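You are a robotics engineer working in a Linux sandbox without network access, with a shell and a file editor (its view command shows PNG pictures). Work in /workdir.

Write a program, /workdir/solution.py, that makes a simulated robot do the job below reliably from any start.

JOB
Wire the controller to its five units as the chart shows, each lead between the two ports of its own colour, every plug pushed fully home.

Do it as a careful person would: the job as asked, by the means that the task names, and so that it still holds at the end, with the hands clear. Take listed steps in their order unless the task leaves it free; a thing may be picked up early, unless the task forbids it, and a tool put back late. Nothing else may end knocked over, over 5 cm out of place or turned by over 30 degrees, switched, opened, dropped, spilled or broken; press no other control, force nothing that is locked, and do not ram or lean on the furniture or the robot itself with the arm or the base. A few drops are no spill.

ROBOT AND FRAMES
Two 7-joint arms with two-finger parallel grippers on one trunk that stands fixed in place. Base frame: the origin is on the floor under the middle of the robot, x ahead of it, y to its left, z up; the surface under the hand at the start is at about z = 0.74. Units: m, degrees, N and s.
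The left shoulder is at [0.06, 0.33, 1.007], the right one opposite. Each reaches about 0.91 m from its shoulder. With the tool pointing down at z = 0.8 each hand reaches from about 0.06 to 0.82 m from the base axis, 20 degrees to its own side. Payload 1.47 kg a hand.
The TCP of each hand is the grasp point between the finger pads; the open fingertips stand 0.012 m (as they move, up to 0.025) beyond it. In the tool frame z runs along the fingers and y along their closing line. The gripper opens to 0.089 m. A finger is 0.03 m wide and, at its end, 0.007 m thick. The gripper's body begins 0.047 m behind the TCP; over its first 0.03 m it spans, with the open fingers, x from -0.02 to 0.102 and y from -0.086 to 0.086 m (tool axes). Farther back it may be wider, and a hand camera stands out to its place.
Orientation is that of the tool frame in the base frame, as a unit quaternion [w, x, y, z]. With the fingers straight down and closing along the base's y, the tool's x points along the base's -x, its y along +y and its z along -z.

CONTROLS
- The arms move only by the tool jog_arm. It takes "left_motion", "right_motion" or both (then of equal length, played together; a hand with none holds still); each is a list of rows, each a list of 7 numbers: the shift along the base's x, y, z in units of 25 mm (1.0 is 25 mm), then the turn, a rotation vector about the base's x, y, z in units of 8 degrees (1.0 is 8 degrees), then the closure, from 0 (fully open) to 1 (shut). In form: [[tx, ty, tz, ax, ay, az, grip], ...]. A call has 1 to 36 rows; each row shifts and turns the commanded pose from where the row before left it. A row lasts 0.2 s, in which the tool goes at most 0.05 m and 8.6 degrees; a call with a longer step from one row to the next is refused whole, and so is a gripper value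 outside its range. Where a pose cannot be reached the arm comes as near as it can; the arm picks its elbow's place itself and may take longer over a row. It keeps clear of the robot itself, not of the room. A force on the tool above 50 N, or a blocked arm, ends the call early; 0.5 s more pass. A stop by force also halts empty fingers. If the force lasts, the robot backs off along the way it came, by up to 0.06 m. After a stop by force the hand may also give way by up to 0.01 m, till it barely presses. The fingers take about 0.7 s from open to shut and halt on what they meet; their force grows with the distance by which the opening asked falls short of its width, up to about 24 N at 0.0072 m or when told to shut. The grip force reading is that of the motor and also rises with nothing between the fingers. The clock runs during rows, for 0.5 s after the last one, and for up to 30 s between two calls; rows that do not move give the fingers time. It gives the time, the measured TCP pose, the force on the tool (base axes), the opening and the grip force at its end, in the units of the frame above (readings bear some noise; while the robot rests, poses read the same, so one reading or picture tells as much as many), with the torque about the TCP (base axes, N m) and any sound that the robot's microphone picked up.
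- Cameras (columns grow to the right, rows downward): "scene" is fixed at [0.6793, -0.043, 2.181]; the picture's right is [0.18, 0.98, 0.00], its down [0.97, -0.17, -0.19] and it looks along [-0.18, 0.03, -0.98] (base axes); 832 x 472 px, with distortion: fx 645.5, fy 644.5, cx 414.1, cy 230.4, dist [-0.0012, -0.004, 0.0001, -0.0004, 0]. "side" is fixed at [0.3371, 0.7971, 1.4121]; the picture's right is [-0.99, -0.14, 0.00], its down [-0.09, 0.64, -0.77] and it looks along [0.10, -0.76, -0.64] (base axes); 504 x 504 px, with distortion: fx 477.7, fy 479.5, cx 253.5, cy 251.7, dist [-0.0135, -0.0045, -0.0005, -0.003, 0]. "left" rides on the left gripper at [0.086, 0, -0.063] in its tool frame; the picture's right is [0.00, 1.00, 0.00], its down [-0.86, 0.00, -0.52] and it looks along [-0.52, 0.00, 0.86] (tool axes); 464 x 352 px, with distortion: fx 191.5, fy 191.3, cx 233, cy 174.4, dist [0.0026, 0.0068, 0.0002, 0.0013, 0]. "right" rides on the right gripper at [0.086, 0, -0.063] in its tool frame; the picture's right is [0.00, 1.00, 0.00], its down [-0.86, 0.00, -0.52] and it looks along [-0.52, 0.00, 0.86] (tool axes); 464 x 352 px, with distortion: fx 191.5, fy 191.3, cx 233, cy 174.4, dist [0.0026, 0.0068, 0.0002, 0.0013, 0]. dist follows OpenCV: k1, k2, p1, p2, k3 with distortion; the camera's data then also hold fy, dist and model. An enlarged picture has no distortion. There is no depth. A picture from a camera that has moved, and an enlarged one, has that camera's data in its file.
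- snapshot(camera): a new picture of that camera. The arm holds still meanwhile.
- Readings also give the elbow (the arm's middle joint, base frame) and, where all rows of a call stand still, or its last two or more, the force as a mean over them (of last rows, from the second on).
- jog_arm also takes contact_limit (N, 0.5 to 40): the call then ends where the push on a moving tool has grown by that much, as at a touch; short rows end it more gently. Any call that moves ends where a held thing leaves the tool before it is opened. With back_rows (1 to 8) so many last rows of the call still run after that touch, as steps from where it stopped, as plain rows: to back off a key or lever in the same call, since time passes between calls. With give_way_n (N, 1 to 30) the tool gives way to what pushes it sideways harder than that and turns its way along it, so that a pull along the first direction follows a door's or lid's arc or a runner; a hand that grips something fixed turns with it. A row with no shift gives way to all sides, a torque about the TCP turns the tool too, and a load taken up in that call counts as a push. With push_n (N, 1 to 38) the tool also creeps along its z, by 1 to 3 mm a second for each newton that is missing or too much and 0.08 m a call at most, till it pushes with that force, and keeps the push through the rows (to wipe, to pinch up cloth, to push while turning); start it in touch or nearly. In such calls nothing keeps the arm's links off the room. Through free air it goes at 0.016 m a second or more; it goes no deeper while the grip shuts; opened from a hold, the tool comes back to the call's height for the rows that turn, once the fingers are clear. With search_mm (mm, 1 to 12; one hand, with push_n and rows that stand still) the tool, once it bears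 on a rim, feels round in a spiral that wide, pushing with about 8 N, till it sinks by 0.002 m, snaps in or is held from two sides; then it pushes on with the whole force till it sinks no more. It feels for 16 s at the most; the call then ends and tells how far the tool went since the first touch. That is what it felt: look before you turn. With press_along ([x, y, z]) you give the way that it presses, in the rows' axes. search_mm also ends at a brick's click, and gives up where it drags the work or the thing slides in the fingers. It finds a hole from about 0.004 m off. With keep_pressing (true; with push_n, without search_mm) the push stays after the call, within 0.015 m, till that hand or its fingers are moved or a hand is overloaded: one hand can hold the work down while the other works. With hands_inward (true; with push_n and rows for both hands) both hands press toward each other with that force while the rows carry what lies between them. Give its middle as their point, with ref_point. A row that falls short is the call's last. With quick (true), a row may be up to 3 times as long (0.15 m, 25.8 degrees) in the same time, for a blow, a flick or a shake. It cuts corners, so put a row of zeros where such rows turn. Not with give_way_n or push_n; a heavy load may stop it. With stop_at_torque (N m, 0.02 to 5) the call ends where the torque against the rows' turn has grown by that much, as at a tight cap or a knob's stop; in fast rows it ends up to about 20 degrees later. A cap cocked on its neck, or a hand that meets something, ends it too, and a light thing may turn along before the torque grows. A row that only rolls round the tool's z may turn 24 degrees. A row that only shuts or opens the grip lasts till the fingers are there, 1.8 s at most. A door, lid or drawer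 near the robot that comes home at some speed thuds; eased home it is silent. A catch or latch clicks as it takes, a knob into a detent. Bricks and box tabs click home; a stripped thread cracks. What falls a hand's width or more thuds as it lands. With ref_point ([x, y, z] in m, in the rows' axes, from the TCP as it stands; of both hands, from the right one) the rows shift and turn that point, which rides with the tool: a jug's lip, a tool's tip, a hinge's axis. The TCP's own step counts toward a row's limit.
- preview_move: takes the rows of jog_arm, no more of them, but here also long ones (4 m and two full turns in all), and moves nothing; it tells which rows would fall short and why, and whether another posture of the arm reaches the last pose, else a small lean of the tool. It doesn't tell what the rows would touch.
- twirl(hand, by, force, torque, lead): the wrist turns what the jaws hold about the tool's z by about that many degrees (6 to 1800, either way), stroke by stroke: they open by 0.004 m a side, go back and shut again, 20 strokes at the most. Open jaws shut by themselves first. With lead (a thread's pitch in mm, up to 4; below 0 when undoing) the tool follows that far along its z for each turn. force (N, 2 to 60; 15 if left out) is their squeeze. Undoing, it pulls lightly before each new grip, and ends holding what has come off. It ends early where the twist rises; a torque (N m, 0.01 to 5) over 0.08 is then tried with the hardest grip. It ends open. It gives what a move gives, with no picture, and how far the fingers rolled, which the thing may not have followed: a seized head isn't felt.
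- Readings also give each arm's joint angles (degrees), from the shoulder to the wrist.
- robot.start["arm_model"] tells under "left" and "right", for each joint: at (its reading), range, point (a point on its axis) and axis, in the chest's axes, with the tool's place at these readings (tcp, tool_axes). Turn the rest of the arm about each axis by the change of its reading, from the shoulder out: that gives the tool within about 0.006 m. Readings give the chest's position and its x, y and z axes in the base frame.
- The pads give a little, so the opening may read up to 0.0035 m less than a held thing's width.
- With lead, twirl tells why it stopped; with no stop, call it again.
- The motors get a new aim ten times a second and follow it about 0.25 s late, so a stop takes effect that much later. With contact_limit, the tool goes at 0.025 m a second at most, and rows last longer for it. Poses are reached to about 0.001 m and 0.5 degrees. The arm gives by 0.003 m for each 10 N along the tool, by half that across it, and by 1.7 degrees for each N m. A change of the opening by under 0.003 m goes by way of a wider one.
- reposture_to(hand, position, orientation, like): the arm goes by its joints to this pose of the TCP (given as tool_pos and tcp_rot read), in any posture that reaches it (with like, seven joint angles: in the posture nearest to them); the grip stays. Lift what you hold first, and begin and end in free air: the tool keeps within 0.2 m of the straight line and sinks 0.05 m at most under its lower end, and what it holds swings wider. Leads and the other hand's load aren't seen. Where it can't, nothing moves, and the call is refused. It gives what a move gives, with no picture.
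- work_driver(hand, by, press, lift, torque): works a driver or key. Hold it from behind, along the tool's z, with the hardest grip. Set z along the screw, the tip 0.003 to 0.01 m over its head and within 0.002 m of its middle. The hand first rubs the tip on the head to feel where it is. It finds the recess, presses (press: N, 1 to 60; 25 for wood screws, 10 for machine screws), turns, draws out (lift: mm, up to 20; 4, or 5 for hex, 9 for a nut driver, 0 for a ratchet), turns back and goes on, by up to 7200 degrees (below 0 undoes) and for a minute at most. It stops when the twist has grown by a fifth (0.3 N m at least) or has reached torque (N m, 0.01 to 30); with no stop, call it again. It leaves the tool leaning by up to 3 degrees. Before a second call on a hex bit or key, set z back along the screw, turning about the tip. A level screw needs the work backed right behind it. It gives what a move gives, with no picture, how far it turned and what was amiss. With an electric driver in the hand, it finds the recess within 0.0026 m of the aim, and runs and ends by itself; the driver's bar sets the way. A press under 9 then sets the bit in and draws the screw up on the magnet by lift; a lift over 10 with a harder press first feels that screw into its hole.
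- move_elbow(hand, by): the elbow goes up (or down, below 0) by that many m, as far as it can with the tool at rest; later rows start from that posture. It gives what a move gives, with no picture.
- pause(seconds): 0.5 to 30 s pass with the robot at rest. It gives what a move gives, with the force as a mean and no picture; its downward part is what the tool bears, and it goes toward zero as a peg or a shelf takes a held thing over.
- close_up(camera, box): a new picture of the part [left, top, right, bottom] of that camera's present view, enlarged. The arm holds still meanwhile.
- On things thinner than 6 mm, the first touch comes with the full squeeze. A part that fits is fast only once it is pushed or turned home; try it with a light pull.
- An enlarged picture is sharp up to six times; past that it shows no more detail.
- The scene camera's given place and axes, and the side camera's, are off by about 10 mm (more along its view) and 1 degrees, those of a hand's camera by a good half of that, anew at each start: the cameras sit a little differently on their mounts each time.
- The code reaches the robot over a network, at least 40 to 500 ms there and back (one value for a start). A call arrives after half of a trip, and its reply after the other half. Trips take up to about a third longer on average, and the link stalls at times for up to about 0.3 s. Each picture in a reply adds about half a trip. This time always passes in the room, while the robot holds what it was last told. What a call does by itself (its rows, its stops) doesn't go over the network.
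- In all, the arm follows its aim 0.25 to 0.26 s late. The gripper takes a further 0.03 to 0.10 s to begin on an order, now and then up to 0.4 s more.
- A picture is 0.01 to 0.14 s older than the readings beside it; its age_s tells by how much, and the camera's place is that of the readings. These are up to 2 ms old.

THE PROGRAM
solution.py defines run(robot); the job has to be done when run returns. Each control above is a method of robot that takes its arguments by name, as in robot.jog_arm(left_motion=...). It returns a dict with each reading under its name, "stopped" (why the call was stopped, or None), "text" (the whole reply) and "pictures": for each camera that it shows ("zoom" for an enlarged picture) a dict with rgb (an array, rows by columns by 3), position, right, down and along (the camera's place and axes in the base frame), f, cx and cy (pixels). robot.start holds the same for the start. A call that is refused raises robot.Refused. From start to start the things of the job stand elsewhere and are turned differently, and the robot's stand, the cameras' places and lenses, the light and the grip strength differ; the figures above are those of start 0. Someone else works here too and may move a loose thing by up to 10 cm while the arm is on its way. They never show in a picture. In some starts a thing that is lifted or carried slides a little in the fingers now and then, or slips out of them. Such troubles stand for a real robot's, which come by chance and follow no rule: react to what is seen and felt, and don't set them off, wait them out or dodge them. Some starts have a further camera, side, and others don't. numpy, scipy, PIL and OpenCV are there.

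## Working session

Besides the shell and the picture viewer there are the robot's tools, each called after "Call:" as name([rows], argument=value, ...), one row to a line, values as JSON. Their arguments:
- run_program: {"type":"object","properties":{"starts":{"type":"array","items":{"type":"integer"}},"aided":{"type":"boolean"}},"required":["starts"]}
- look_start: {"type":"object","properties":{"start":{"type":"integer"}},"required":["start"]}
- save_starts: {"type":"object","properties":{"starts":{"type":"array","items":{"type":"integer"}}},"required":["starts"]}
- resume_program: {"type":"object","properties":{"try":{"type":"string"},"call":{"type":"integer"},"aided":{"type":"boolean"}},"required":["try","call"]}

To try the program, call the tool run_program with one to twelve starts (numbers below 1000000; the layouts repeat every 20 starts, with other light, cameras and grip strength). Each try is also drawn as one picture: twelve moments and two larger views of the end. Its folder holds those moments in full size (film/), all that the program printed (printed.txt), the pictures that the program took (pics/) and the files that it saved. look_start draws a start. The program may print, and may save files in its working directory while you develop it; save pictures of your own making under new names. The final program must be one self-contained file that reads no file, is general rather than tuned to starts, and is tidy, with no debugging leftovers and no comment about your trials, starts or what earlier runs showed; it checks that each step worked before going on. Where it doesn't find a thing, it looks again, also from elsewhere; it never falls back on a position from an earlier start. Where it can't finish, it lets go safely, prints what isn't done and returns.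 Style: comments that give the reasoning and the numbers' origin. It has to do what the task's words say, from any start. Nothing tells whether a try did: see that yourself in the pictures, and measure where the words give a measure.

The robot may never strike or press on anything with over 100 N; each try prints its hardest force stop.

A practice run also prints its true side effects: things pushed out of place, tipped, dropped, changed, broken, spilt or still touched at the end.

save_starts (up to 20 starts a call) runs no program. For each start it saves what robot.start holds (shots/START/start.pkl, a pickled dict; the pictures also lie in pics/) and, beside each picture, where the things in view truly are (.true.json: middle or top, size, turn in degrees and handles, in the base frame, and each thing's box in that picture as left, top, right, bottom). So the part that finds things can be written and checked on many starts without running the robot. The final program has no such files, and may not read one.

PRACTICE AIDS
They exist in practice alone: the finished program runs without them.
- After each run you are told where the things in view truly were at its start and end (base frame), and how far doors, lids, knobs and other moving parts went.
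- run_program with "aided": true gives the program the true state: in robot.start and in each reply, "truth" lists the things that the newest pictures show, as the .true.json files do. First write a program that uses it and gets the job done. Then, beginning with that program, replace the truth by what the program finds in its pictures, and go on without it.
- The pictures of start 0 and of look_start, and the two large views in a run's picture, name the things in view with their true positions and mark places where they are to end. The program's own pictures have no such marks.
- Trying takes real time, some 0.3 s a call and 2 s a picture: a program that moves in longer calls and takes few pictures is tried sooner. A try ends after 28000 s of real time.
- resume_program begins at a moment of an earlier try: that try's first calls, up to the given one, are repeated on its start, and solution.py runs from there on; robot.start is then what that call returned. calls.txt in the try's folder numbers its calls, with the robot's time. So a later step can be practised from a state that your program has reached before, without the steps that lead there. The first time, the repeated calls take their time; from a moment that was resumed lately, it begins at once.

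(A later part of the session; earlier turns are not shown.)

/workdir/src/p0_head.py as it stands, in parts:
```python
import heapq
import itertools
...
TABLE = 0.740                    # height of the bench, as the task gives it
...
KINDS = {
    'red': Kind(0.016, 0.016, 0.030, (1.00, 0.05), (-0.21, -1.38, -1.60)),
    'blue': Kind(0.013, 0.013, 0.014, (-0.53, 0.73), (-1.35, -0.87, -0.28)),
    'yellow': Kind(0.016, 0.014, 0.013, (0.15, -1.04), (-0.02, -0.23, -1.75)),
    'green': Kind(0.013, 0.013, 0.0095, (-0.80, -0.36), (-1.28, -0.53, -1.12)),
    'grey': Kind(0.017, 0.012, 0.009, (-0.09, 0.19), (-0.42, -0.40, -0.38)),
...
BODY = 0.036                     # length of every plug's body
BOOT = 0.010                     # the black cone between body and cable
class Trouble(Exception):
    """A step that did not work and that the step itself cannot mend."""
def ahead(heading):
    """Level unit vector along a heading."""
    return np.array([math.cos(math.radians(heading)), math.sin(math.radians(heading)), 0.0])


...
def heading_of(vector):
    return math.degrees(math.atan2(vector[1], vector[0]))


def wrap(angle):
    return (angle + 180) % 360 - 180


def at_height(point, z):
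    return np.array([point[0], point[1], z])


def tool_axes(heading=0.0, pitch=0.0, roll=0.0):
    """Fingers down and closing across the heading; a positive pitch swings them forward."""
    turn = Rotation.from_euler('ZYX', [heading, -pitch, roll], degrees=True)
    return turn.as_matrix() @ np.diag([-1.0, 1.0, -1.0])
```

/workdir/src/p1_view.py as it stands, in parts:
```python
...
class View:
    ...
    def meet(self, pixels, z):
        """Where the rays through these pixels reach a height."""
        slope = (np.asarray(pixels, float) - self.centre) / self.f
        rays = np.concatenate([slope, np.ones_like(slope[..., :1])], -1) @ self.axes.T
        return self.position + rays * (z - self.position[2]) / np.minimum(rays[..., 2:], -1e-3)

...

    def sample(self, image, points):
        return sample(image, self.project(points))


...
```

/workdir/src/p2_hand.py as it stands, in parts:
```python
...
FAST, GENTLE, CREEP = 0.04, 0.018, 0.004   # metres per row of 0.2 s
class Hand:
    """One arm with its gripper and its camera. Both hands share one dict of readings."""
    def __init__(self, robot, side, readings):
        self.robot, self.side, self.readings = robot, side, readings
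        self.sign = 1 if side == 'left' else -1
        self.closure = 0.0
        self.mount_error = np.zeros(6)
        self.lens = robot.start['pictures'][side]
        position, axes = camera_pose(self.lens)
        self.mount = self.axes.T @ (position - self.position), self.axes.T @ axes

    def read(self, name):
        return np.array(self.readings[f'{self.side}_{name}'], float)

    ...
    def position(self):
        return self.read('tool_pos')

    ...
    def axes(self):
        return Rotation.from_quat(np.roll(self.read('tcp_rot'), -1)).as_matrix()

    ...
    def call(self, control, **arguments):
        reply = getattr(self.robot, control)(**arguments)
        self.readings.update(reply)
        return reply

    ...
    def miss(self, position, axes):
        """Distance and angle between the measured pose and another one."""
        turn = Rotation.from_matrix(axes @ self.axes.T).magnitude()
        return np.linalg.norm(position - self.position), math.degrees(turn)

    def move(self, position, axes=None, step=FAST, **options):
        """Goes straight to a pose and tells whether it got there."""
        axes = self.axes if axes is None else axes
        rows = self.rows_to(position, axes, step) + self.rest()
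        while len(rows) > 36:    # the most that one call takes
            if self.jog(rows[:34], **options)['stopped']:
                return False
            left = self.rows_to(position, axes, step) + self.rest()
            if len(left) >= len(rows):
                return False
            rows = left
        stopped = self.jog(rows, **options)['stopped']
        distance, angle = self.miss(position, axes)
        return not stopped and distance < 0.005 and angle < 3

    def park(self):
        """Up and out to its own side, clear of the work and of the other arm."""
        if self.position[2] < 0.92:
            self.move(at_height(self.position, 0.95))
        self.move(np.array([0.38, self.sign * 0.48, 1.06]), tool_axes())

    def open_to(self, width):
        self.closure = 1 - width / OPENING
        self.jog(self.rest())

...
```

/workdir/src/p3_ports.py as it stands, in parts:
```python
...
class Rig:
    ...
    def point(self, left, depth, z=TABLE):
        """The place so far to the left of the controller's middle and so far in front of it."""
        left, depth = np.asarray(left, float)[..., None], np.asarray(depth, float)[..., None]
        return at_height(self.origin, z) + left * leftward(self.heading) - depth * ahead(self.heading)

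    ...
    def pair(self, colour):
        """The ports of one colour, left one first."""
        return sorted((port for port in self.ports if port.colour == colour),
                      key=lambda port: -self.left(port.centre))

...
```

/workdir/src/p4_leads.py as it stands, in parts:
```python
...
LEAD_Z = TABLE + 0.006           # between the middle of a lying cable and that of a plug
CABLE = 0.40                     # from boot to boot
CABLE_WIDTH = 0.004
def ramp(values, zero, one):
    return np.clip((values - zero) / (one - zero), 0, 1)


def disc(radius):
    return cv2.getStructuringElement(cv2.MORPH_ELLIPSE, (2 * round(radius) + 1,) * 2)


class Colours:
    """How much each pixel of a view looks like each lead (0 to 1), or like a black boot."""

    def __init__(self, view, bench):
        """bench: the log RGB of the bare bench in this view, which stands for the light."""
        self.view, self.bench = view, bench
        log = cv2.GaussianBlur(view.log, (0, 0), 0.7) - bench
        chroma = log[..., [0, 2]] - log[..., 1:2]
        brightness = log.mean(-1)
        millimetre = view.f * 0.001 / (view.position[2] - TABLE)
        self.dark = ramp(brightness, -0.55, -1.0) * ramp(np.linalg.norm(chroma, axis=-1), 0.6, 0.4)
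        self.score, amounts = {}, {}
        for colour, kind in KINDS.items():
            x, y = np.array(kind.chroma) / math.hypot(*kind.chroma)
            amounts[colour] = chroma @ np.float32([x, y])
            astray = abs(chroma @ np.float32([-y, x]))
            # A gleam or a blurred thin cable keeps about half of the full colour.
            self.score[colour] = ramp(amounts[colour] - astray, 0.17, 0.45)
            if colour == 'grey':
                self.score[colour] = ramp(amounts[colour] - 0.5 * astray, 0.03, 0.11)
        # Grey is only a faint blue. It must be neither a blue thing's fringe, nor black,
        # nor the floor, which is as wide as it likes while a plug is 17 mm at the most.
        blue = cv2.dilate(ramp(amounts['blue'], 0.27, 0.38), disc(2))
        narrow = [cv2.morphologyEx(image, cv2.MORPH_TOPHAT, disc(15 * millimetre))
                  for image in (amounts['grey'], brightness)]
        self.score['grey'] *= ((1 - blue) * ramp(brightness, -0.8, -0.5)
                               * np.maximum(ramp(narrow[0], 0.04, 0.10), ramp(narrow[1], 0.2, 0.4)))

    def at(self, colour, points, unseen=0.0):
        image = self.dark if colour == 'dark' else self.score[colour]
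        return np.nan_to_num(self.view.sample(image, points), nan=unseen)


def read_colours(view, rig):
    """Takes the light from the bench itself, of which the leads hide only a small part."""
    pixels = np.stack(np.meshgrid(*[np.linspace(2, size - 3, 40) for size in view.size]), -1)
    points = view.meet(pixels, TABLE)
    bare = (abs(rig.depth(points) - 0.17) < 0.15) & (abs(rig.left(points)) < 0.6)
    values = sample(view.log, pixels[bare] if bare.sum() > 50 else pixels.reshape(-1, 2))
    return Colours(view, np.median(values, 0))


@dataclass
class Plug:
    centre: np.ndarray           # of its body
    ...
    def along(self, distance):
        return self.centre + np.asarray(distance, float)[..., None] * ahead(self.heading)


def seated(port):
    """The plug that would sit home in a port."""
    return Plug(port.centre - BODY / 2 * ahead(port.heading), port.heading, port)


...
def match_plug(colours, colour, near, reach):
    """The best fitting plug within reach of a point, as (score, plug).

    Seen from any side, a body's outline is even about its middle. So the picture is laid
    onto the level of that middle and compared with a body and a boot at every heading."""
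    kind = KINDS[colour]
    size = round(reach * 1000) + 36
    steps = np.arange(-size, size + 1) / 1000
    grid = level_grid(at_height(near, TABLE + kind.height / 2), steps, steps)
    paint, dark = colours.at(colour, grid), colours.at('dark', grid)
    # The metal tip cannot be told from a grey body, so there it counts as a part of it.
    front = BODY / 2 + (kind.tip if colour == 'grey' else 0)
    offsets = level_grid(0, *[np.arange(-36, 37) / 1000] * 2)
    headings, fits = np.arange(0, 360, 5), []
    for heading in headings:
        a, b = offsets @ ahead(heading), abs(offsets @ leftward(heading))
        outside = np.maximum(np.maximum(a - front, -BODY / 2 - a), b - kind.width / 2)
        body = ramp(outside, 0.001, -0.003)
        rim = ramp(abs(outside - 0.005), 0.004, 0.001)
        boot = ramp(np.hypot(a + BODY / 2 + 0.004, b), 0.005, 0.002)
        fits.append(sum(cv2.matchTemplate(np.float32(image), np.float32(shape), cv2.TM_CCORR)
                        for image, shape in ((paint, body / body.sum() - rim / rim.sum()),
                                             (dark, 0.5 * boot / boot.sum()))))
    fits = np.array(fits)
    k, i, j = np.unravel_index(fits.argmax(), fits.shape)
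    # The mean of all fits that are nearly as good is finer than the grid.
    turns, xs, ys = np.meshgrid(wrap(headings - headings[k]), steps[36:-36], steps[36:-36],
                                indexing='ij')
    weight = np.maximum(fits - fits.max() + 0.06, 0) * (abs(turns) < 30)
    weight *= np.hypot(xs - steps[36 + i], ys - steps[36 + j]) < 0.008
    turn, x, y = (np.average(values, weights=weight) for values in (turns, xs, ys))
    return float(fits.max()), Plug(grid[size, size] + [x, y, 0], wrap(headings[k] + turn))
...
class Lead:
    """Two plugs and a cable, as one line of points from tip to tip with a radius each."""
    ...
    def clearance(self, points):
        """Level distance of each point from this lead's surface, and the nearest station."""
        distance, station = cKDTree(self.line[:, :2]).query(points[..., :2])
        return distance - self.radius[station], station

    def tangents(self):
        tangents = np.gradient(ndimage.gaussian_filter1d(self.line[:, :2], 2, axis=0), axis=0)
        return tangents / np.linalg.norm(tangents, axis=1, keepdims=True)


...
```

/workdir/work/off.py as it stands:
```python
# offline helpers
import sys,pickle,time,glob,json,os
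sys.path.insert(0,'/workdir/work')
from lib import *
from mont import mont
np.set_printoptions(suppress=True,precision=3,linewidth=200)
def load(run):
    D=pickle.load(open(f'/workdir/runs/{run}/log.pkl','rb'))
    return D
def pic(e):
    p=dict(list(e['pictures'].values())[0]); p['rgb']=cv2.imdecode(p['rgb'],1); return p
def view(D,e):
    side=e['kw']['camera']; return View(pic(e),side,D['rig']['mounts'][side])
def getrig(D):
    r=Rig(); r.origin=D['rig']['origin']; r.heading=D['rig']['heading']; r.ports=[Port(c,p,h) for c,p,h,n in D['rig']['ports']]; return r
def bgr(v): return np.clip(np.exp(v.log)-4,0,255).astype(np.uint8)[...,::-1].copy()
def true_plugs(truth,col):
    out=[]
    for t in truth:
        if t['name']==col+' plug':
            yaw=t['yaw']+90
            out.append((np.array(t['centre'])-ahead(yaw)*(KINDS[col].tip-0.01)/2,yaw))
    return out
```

View /workdir/work/m.png

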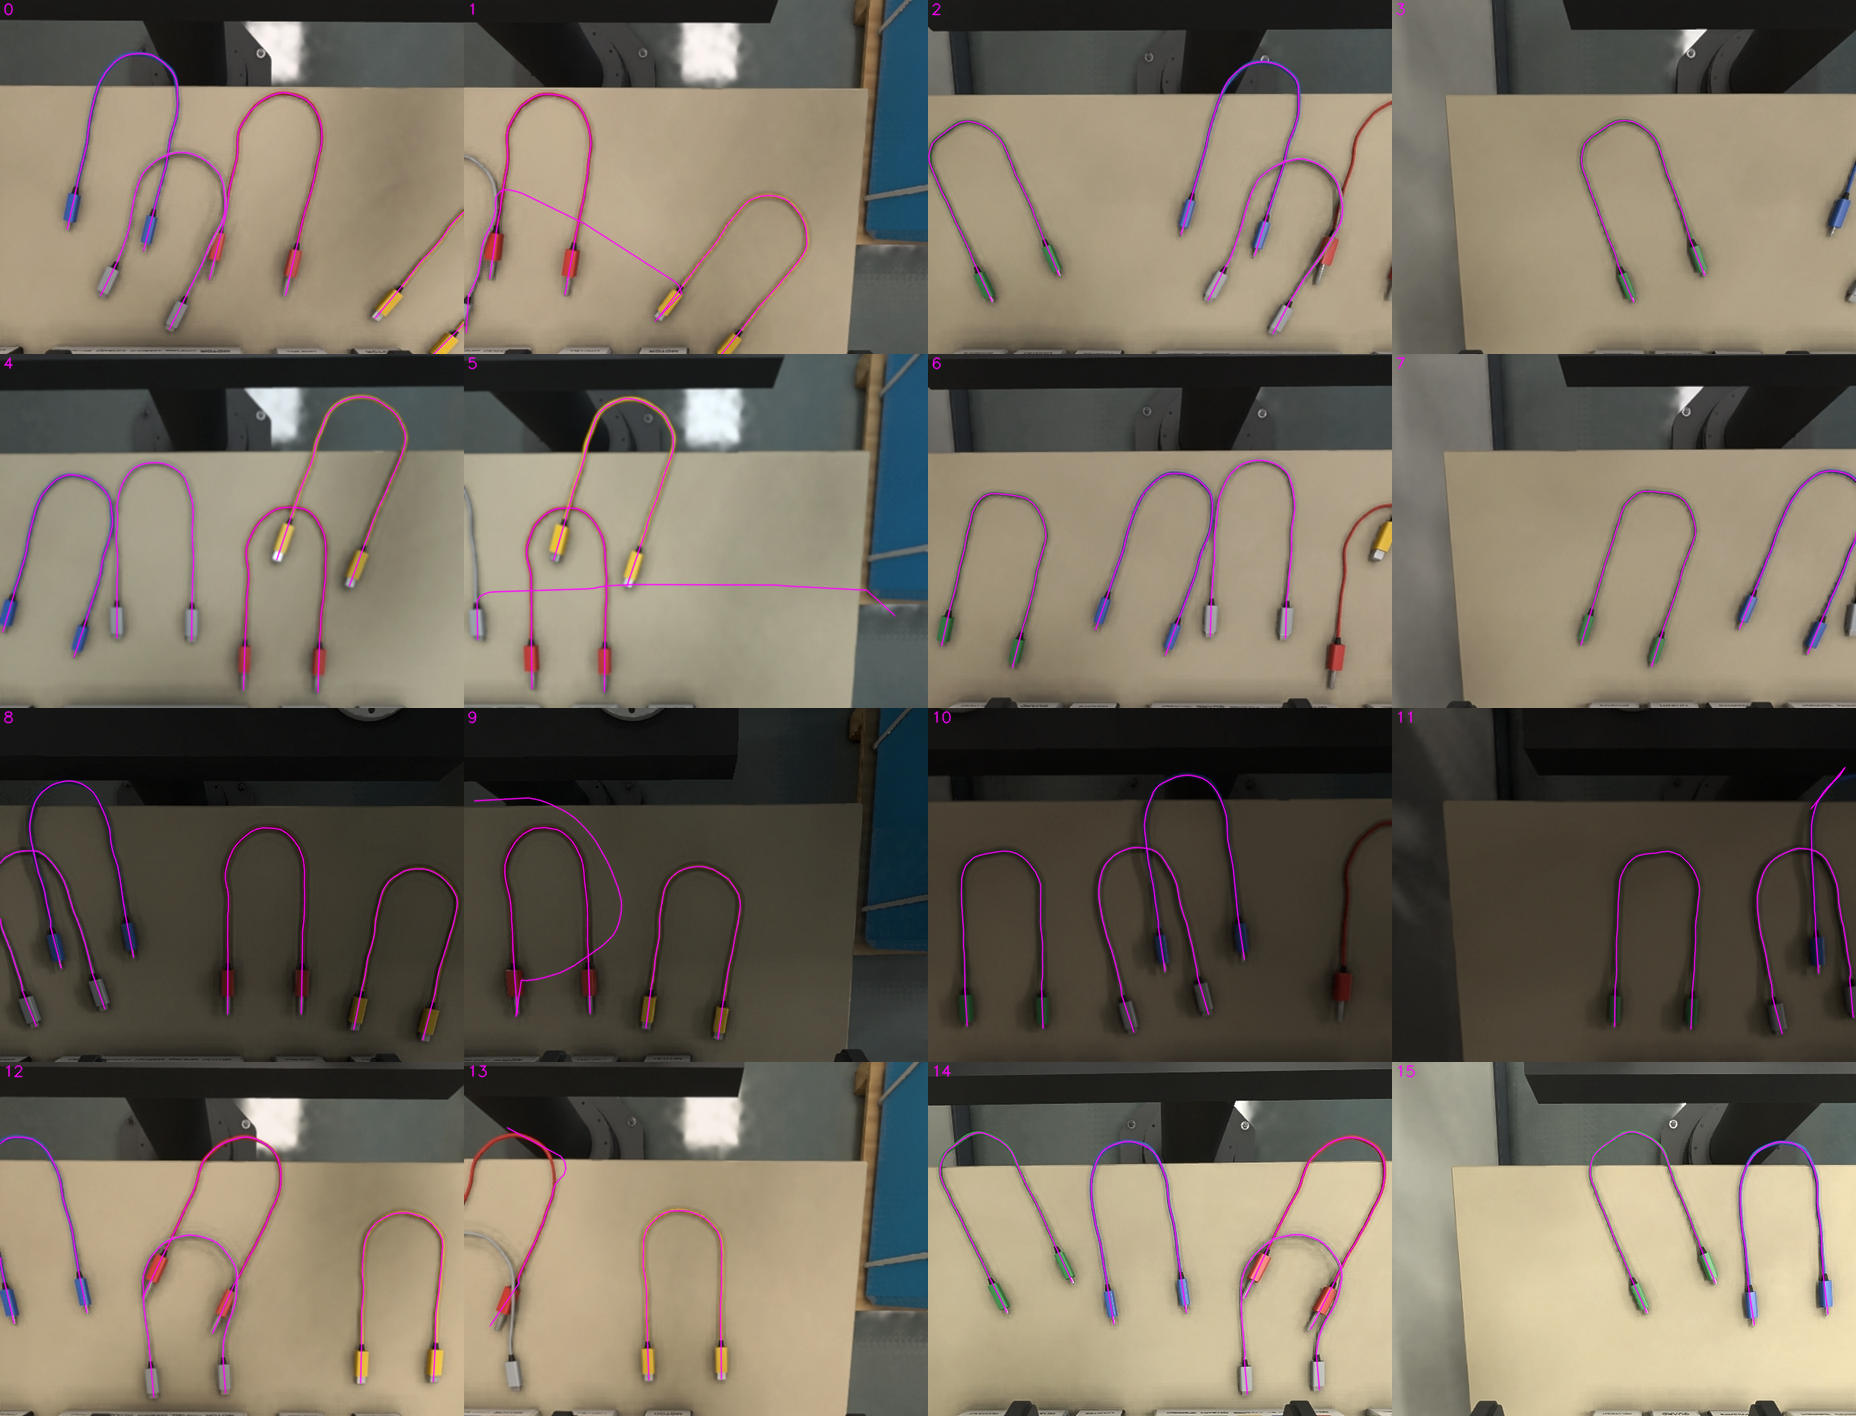

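```bash
cd /workdir && python3 - <<'E'
s=open('src/p4_leads.py').read()
s=s.replace("CABLE = 0.40  ","CABLE = 0.41  ")
s=s.replace('''        self.dark = ramp(brightness, -0.55, -1.0) * ramp(np.linalg.norm(chroma, axis=-1), 0.6, 0.4)
        self.score, amounts = {}, {}
''','''        tint = np.linalg.norm(chroma, axis=-1)
        self.score = {'boot': ramp(brightness, -0.55, -1.0) * ramp(tint, 0.6, 0.4),
                      'bench': ramp(brightness, -0.9, -0.6) * ramp(tint, 0.13, 0.07)}
        amounts = {}
''')
s=s.replace('''"""How much each pixel of a view looks like each lead (0 to 1), or like a black boot."""''','''"""How much each pixel of a view looks like each lead, a boot or the bench (0 to 1)."""''')
s=s.replace('''        narrow = [cv2.morphologyEx(image, cv2.MORPH_TOPHAT, disc(15 * millimetre))
                  for image in (amounts['grey'], brightness)]
''','''        window = np.ones((round(15 * millimetre) * 2 + 1,) * 2, np.uint8)
        narrow = [cv2.morphologyEx(image, cv2.MORPH_TOPHAT, window)
                  for image in (amounts['grey'], brightness)]
''')
s=s.replace('''        image = self.dark if colour == 'dark' else self.score[colour]
        return np.nan_to_num(self.view.sample(image, points), nan=unseen)
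''','''        return np.nan_to_num(self.view.sample(self.score[colour], points), nan=unseen)

    def enlarged(self, view):
        """The colours of a close-up from the same place, which has an exposure of its own."""
        pixels = view.lattice()
        change = sample(view.log, pixels) - self.view.sample(self.view.log, view.meet(pixels, TABLE))
        return Colours(view, self.bench + np.nanmedian(change, 0))
''')
s=s.replace('''    pixels = np.stack(np.meshgrid(*[np.linspace(2, size - 3, 40) for size in view.size]), -1)
''','''    pixels = view.lattice()
''').replace("pixels[bare] if bare.sum() > 50 else pixels.reshape(-1, 2))","pixels[bare] if bare.sum() > 50 else pixels)")
s=s.replace('''    paint, dark = colours.at(colour, grid), colours.at('dark', grid)
''','''    images = [np.float32(colours.at(name, grid)) for name in (colour, 'boot', 'bench')]
''')
s=s.replace('''        fits.append(sum(cv2.matchTemplate(np.float32(image), np.float32(shape), cv2.TM_CCORR)
                        for image, shape in ((paint, body / body.sum() - rim / rim.sum()),
                                             (dark, 0.5 * boot / boot.sum()))))
''','''        shapes = (body / body.sum() - rim / rim.sum(), 0.5 * boot / boot.sum(), 0.4 * rim / rim.sum())
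        fits.append(sum(cv2.matchTemplate(image, np.float32(shape), cv2.TM_CCORR)
                        for image, shape in zip(images, shapes)))
''')
s=s.replace('''onto the level of that middle and compared with a body and a boot at every heading."""''','''onto the level of that middle and compared, at every heading, with a body that has a
    boot behind it and bench around it. A plug in plain sight scores about 1.7."""''')
open('src/p4_leads.py','w').write(s)
s=open('src/p1_view.py').read()
s=s.replace('''    def sample(self, image, points):''','''    def lattice(self):
        """Pixels spread evenly over the picture."""
        return np.array(list(itertools.product(*[np.linspace(2, n - 3, 40) for n in self.size])))

    def sample(self, image, points):''')
open('src/p1_view.py','w').write(s)
s=open('src/p3_ports.py').read()
s=s.replace("@dataclass\nclass Port:","@dataclass(eq=False)\nclass Port:")
open('src/p3_ports.py','w').write(s)
s=open('src/p4_leads.py').read()
s=s.replace("@dataclass\nclass Plug:","@dataclass(eq=False)\nclass Plug:")
open('src/p4_leads.py','w').write(s)

s=open('src/p2_hand.py').read()
s=s.replace('''        self.mount = self.axes.T @ (position - self.position), self.axes.T @ axes
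''','''        self.mount = self.axes.T @ (position - self.position), self.axes.T @ axes
        self.shoulder = np.array([0.06, self.sign * 0.33, 1.007])
        self.home = np.array([0.38, self.sign * 0.48, 1.06]), tool_axes()
''')
s=s.replace("return not stopped and distance < 0.005 and angle < 3","# A fast move lands up to 8 mm off.\n        return not stopped and distance < 0.012 and angle < 3")
a=s.index('    def park(self):'); b=s.index('    def open_to')
s=s[:a]+'''    def travel(self, position, axes, step=FAST):
        """A move through free air. An elbow that has drifted low shortens the reach."""
        distance, angle = self.miss(position, axes)
        if distance < 0.012 and angle < 3:
            return
        for _ in range(2):
            if self.move(position, axes, step):
                return
            if self.readings['stopped']:
                raise Trouble(f'the {self.side} hand was stopped: {self.readings["stopped"]}')
            self.raise_elbow()
        raise Trouble(f'the {self.side} hand cannot get to {position.round(2)}')

    def raise_elbow(self):
        try:
            self.call('move_elbow', hand=self.side, by=0.2)
        except self.robot.Refused:
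            pass                 # it is as high as it goes

    def settle(self, position, axes):
        """Small moves land much closer than large ones, so a few take out what is left."""
        for _ in range(4):
            distance, angle = self.miss(position, axes)
            if distance < 0.0004 and angle < 0.5:
                break
            self.move(position, axes, CREEP)

    def park(self):
        """Up and out to its own side, clear of the work and of the other arm."""
        if self.position[2] < 0.84:
            self.move(at_height(self.position, 0.87))
        self.travel(*self.home)

    def reaches(self, point):
        """With the fingers down, the arm model gives 0.70 m from the shoulder at the most."""
        return np.linalg.norm((point - self.shoulder)[:2]) < 0.685 and self.sign * point[1] > -0.12

    def nearest_heading(self, point, heading):
        """The wrist's last joint ends 40 degrees inward of the line from the shoulder."""
        outward = heading_of(point - self.shoulder)
        turn = wrap(self.sign * (heading - outward) - 55) + 55
        return outward + self.sign * float(np.clip(turn, -33, 140))

'''+s[b:]
open('src/p2_hand.py','w').write(s)
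E
cat > src/p5_plan.py <<'E'
# ---------------------------------------------------------------------------- planning
#
# A lead is moved one plug at a time, like a walking person's feet. Two rules keep leads
# from hooking into each other: only a lead with nothing on top of it is moved, and a lead
# is wired only once no loose lead lies where its loop will come down.

SPAN_MOST = 0.30                 # farther apart, one plug drags the other along
SPAN_LEAST = 0.07                # nearer, the cable's bend throws a loose plug over
SPAN_REST = 0.104                # a lead left to itself lies as a U this wide
WORK_SIDE = 0.52                 # plugs are laid down this far from the middle at the most,
WORK_DEPTH = 0.27                # and this far in front: the bench ends at 0.65 and 0.335


def sketch(colour, plugs):
    """How a lead would lie between two plugs: a cubic curve of the cable's length."""
    t = np.linspace(0, 1, 40)[:, None]
    start, end = (plug.along(-BODY / 2 - BOOT) for plug in plugs)
    for handle in np.arange(0.05, 0.3, 0.01):
        first, second = (plug.along(-BODY / 2 - BOOT - handle) for plug in plugs)
        cable = (1 - t) ** 3 * start + 3 * t * (1 - t) * ((1 - t) * first + t * second) + t ** 3 * end
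        if np.linalg.norm(np.diff(cable, axis=0), axis=1).sum() > CABLE:
            break
    return Lead(colour, plugs, cable)


def crowding(rig, spots, colour, others):
    """A cost for laying a plug down at each spot; infinite where it has no room.

    Its body must lie on bare bench. The fingers need 23 mm beside its axis, and can
    reach over a lying cable but neither over a plug nor over a cable in the air."""
    stations = np.r_[-0.07, -0.05, np.linspace(-0.028, BODY / 2 + KINDS[colour].tip, 8)]
    points = spots[:, None] + stations[:, None] * ahead(rig.heading)
    cost = np.zeros(len(spots))
    for other in others:
        gap, nearest = other.clearance(points)
        tall = ~other.is_cable[nearest] | (other.line[nearest, 2] > LEAD_Z + 0.006)
        spare = gap - np.where(tall, 0.020, 0.011)
        cost += np.where(spare[:, 2:].min(1) < 0, np.inf, ramp(spare[:, 2:].min(1), 0.018, 0))
        # The stiff cable would tip the plug if it had to climb right behind it.
        cost += (ramp(gap[:, :2], 0.012, 0.004) * np.where(tall[:, :2], 0.8, 0.2)).max(1)
    return cost


def gap_between(first, second):
    return (second.clearance(first.line)[0] - first.radius).min()


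def plan_leads(rig, leads):
    """The cheapest sequence of (colour, the two plugs' goals) that wires everything.

    Leads in the way are laid aside first. The cost counts plugs carried, roughly."""
    colours = [colour for colour in leads if not leads[colour].wired]
    final = {colour: sketch(colour, [seated(port) for port in rig.pair(colour)]) for colour in colours}
    asides = [sketch('red', [Plug(rig.point(left + side * SPAN_REST / 2, depth, LEAD_Z), rig.heading)
                             for side in (1, -1)])
              for left in np.arange(-WORK_SIDE + SPAN_REST / 2, WORK_SIDE - SPAN_REST / 2, 0.03)
              for depth in (0.10, 0.19, WORK_DEPTH)]
    spots = np.array([plug.centre for lead in asides for plug in lead.plugs])
    overlap = functools.cache(lambda first, second: gap_between(first, second) < 0.012)
    crowded = functools.cache(lambda lead: crowding(rig, spots, 'red', [lead]).reshape(-1, 2).sum(1))
    middle = functools.cache(lambda lead: np.mean([rig.left(plug.centre) for plug in lead.plugs]))

    def effort(colour, lying, target):
        ends = sorted((middle(lying[colour]), middle(target)))
        passed = sum(ends[0] < middle(lead) < ends[1] for other, lead in lying.items()
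                     if other != colour and not lead.wired)
        return 1 + max(1, (ends[1] - ends[0]) / 0.1) + passed

    def options(colour, lying):
        """The lead's ports if the way is clear, else the best place aside of each sort."""
        others = {other: lead for other, lead in lying.items() if other != colour}
        loose = [other for other, lead in others.items() if not lead.wired]
        buried = sum(overlap(final[colour], others[other]) for other in loose)
        yield effort(colour, lying, final[colour]) + 12 * buried, final[colour]
        if any(plug.port for plug in lying[colour].plugs):
            return
        best = {}
        for aside, cost in zip(asides, sum(crowded(lead) for lead in others.values())):
            sort = tuple((overlap(aside, final[other]), overlap(aside, others[other])) for other in loose)
            overhang = ramp(rig.depth(aside.plugs[0].centre), 0.14, WORK_DEPTH)
            cost += effort(colour, lying, aside) + 2 * overhang + sum(on for _, on in sort)
            if cost < best.get(sort, (np.inf,))[0]:
                best[sort] = cost, aside
        yield from best.values()

    covered = frozenset((colour, upper) for colour in colours for upper in leads[colour].covers
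                        if not leads[upper].wired)
    ticket = itertools.count()
    queue, visited = [(0, next(ticket), 0, leads, covered, [])], set()
    while True:
        _, _, spent, lying, covered, steps = heapq.heappop(queue)
        todo = [colour for colour in colours if not lying[colour].wired]
        if not todo:
            return steps
        state = (*lying.values(), covered)
        if state in visited:
            continue
        visited.add(state)
        for colour in todo:
            # Rules are broken only where nothing else helps, as when leads lie on each other.
            pinned = 15 * sum(lower == colour for lower, _ in covered)
            for cost, target in options(colour, lying):
                after = {**lying, colour: target}
                pairs = {pair for pair in covered if colour not in pair}
                if not target.wired:
                    pairs |= {(other, colour) for other in todo
                              if other != colour and overlap(target, lying[other])}
                total = spent + cost + pinned
                to_come = sum(1 + max(1, abs(middle(after[other]) - middle(final[other])) / 0.1)
                              for other in todo if not after[other].wired)
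                heapq.heappush(queue, (total + 1.2 * to_come, next(ticket), total, after,
                                       frozenset(pairs), steps + [(colour, target.plugs)]))


def left_first(lead, rig):
    """The plugs in the order that leaves the cable without a curl once both point ahead."""
    angles = np.unwrap(np.arctan2(*lead.tangents().T[::-1]))
    first, second = (wrap(plug.heading - rig.heading) for plug in lead.plugs)
    turn = math.degrees(angles[-8] - angles[7]) - (second - first)
    return lead.plugs if turn > 0 else lead.plugs[::-1]


def arrived(plug, goal):
    if goal.port or plug.port:
        return plug.port is goal.port
    return np.linalg.norm((plug.centre - goal.centre)[:2]) < 0.022


def plan_step(rig, hands, leads, colour, goals, reluctance):
    """The first of the fewest moves that bring both plugs to their goals: (hand, plug, to).

    reluctance(hand, plug) is an added cost for taking that plug with that hand now."""
    plugs = left_first(leads[colour], rig)
    if any(plug.port and plug.port is not goal.port for plug, goal in zip(plugs, goals)):
        plugs = plugs[::-1]
    others = [lead for lead in leads.values() if lead.colour != colour]
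    places, costs = [*plugs, *goals], [np.inf, np.inf, 0.0, 0.0]
    for left in np.arange(-WORK_SIDE, WORK_SIDE + 0.001, 0.0125):
        for depths in (np.arange(0.08, 0.175, 0.01), np.arange(0.18, WORK_DEPTH + 0.001, 0.01)):
            spots = rig.point(left, depths, LEAD_Z)
            cost = crowding(rig, spots, colour, others) + 4 * abs(depths - 0.13)
            if np.isfinite(cost.min()):
                places.append(Plug(spots[cost.argmin()], rig.heading))
                costs.append(cost.min())
    centres = np.array([place.centre for place in places])
    apart = np.linalg.norm(centres[:, None, :2] - centres[:, :2], axis=-1)
    lefts = rig.left(centres)
    # strain[a, b]: the cost of having the left plug at a and the right one at b.
    strain = (ramp(apart, SPAN_MOST - 0.04, SPAN_MOST) * 0.3 + ramp(apart, SPAN_REST, SPAN_LEAST) * 0.3
              + np.where(apart > SPAN_MOST, 3 + 30 * (apart - SPAN_MOST), 0)
              + np.where(lefts[:, None] - lefts < SPAN_LEAST, 8, 0))
    strain[apart > CABLE] = strain[apart < 0.04] = np.inf
    # carry[h, a, b]: the cost of hand h taking a plug from a to b.
    carry = np.full((len(hands), *apart.shape), np.inf)
    for cost, hand in zip(carry, hands):
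        able = np.array([hand.reaches(centre) for centre in centres])
        across = np.maximum(-hand.sign * centres[:, 1], 0)
        cost[np.ix_(able, able)] = (1 + np.array(costs) + apart + across + across[:, None])[np.ix_(able, able)]
        cost[[bool(place.port) for place in places]] = np.inf
        for k, plug in enumerate(plugs):
            cost[k] += reluctance(hand, plug)
    either = carry.min(0)
    barred = [np.where(np.arange(len(places)) == 3 - k, np.inf, either) for k in (0, 1)]
    remaining = np.full(apart.shape, np.inf)
    remaining[np.ix_(*[[2 + k] + [k] * int(arrived(plugs[k], goals[k])) for k in (0, 1)])] = 0
    for _ in range(10):
        then = remaining + strain
        remaining = np.minimum(remaining, np.minimum((barred[0][:, :, None] + then[None]).min(1),
                                                     (barred[1][None] + then[:, None]).min(2)))
    then = remaining + strain
    first = np.array([barred[0][0] + then[:, 1], barred[1][1] + then[0]])
    if not np.isfinite(first.min()):
        return None
    k, to = np.unravel_index(first.argmin(), first.shape)
    hand, target = hands[carry[:, k, to].argmin()], places[to]
    if not target.port:
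        # Stretched, the cable turns its plugs outward; laid down so, a plug stays put.
        outward = (1 - 2 * k) * 25 * ramp(apart[to, 1 - k], 0.15, SPAN_MOST)
        target = Plug(target.centre, hand.nearest_heading(target.centre, rig.heading + outward))
    return hand, plugs[k], target


E
sed -i 's/^import heapq/import functools\nimport heapq/' src/p0_head.py
python3 work/build.py
cat > work/t_plan.py <<'E'
import sys; sys.path.insert(0,'/workdir/work')
from off import *
S=pickle.load(open('/workdir/shots/0/start.pkl','rb'))
class R: start=S
hands=[Hand(R,s,dict(S)) for s in ('left','right')]
for s in (0,2,18,19):
    D=load(f'010_start{s}'); rig=getrig(D); truth=json.load(open(f'shots/{s}/pics/000_scene.true.json'))['things']
    leads={c:sketch(c,[Plug(p,y) for p,y in true_plugs(truth,c)]) for c in KINDS}
    for lo,up in {0:[('red','grey'),('blue','grey')],2:[('red','yellow')],18:[('grey','blue')],19:[('red','grey')]}[s]: leads[lo].covers[up]=1
    t=time.time(); steps=plan_leads(rig,leads); t=time.time()-t
    print(s,round(t,1),{c:[round(float(rig.left(p.centre)),2) for p in left_first(l,rig)] for c,l in leads.items()})
    for c,goals in steps:
        out=f'   {c} '+('wire' if goals[0].port else f'park {rig.left(goals[0].centre)-.052:.2f} {rig.depth(goals[0].centre):.2f}')
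        for n in range(12):
            pl=left_first(leads[c],rig)
            if all(arrived(p,g) for p,g in zip(pl,goals)): break
            t=time.time(); h,p,to=plan_step(rig,hands,leads,c,goals,lambda h,p:0); t=time.time()-t
            out+=f' | {h.side[0]} {rig.left(p.centre):.2f}->{rig.left(to.centre):.2f},{"P" if to.port else round(rig.depth(to.centre),2)}'
            leads[c]=sketch(c,[to if q is p else q for q in pl])
        print(out,round(t,1))
E
python3 work/t_plan.py
```

```text
0 2.9 {'red': [0.2, 0.1], 'blue': [0.01, -0.09], 'yellow': [0.42, 0.33], 'green': [-0.28, -0.37], 'grey': [0.04, -0.05]}
   yellow park 0.40 0.10 | l 0.42->0.45,0.1 | l 0.33->0.35,0.1 0.3
   grey park -0.20 0.27 | r -0.05->-0.22,0.13 | r 0.04->-0.15,0.27 | r -0.22->-0.06,0.13 | r -0.15->-0.25,0.27 | r -0.06->-0.15,0.27 0.4
   red wire | l 0.20->0.32,P | l 0.10->0.10,P 0.3
   blue wire | l 0.01->0.15,0.09 | r -0.09->0.05,P | l 0.15->0.22,P 0.4
   yellow wire | l 0.35->0.17,0.09 | l 0.45->0.27,0.09 | l 0.17->0.00,0.13 | l 0.27->0.17,0.09 | r 0.00->-0.08,0.13 | l 0.17->-0.00,P | r -0.08->-0.22,P 0.4
   green wire | r -0.28->-0.12,0.11 | r -0.37->-0.30,P | r -0.12->-0.05,P 0.4
   grey wire | r -0.15->-0.10,P | r -0.25->-0.39,P 0.4
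2 7.6 {'red': [0.23, 0.13], 'blue': [-0.1, -0.2], 'yellow': [0.28, 0.18], 'green': [-0.32, -0.42], 'grey': [0.06, -0.05]}
   blue park -0.20 0.27 | r -0.20->-0.25,0.27 | r -0.10->-0.15,0.27 0.3
   green park -0.47 0.10 | r -0.42->-0.52,0.1 | r -0.32->-0.42,0.1 0.4
   grey wire | r -0.05->-0.17,0.13 | r 0.06->-0.10,P | r -0.17->-0.39,P 0.4
   yellow wire | l 0.18->-0.02,0.18 | l 0.28->0.05,0.13 | r -0.02->-0.22,P | l 0.05->-0.00,P 0.3
   red wire | l 0.23->0.32,P | l 0.13->0.10,P 0.3
   blue wire | r -0.15->0.02,0.19 | r -0.25->-0.06,0.09 | l 0.02->0.21,P | r -0.06->0.05,P 0.4
   green wire | r -0.52->-0.50,0.18 | r -0.42->-0.22,0.24 | r -0.50->-0.30,P | r -0.22->-0.05,P 0.4
18 2.5 {'red': [0.22, 0.11], 'blue': [-0.02, -0.13], 'yellow': [0.4, 0.3], 'green': [-0.29, -0.39], 'grey': [-0.07, -0.17]}
   yellow park 0.40 0.10 | l 0.40->0.45,0.1 | l 0.30->0.35,0.1 0.3
   red wire | l 0.22->0.33,P | l 0.11->0.10,P 0.3
   blue wire | l -0.02->0.15,0.09 | l -0.13->0.05,P | l 0.15->0.21,P 0.4
   grey park -0.20 0.27 | r -0.17->-0.25,0.27 | r -0.07->-0.15,0.27 0.4
   yellow wire | l 0.35->0.17,0.09 | l 0.45->0.27,0.09 | l 0.17->0.00,0.13 | l 0.27->0.17,0.09 | l 0.00->-0.08,0.13 | l 0.17->-0.00,P | r -0.08->-0.21,P 0.4
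   green wire | r -0.29->-0.15,0.1 | r -0.39->-0.30,P | r -0.15->-0.05,P 0.4
   grey wire | r -0.15->-0.10,P | r -0.25->-0.39,P 0.4
19 1.3 {'red': [0.1, 0.01], 'blue': [-0.09, -0.2], 'yellow': [0.4, 0.3], 'green': [-0.26, -0.35], 'grey': [0.1, -0.0]}
   blue park -0.14 0.27 | r -0.09->-0.09,0.27 | r -0.20->-0.19,0.27 0.3
   green wire | r -0.26->-0.17,0.13 | r -0.35->-0.30,P | r -0.17->-0.05,P 0.4
   grey wire | r -0.00->-0.17,0.09 | l 0.10->-0.10,P | r -0.17->-0.39,P 0.4
   yellow wire | l 0.30->0.14,0.1 | l 0.40->0.22,0.18 | l 0.14->-0.05,0.22 | l 0.22->0.03,0.12 | r -0.05->-0.21,P | l 0.03->0.00,P 0.3
   red wire | l 0.10->0.17,0.13 | l 0.01->0.10,P | l 0.17->0.32,P 0.3
   blue wire | l -0.09->0.10,0.22 | r -0.19->0.03,0.15 | l 0.10->0.22,P | l 0.03->0.05,P 0.4
```

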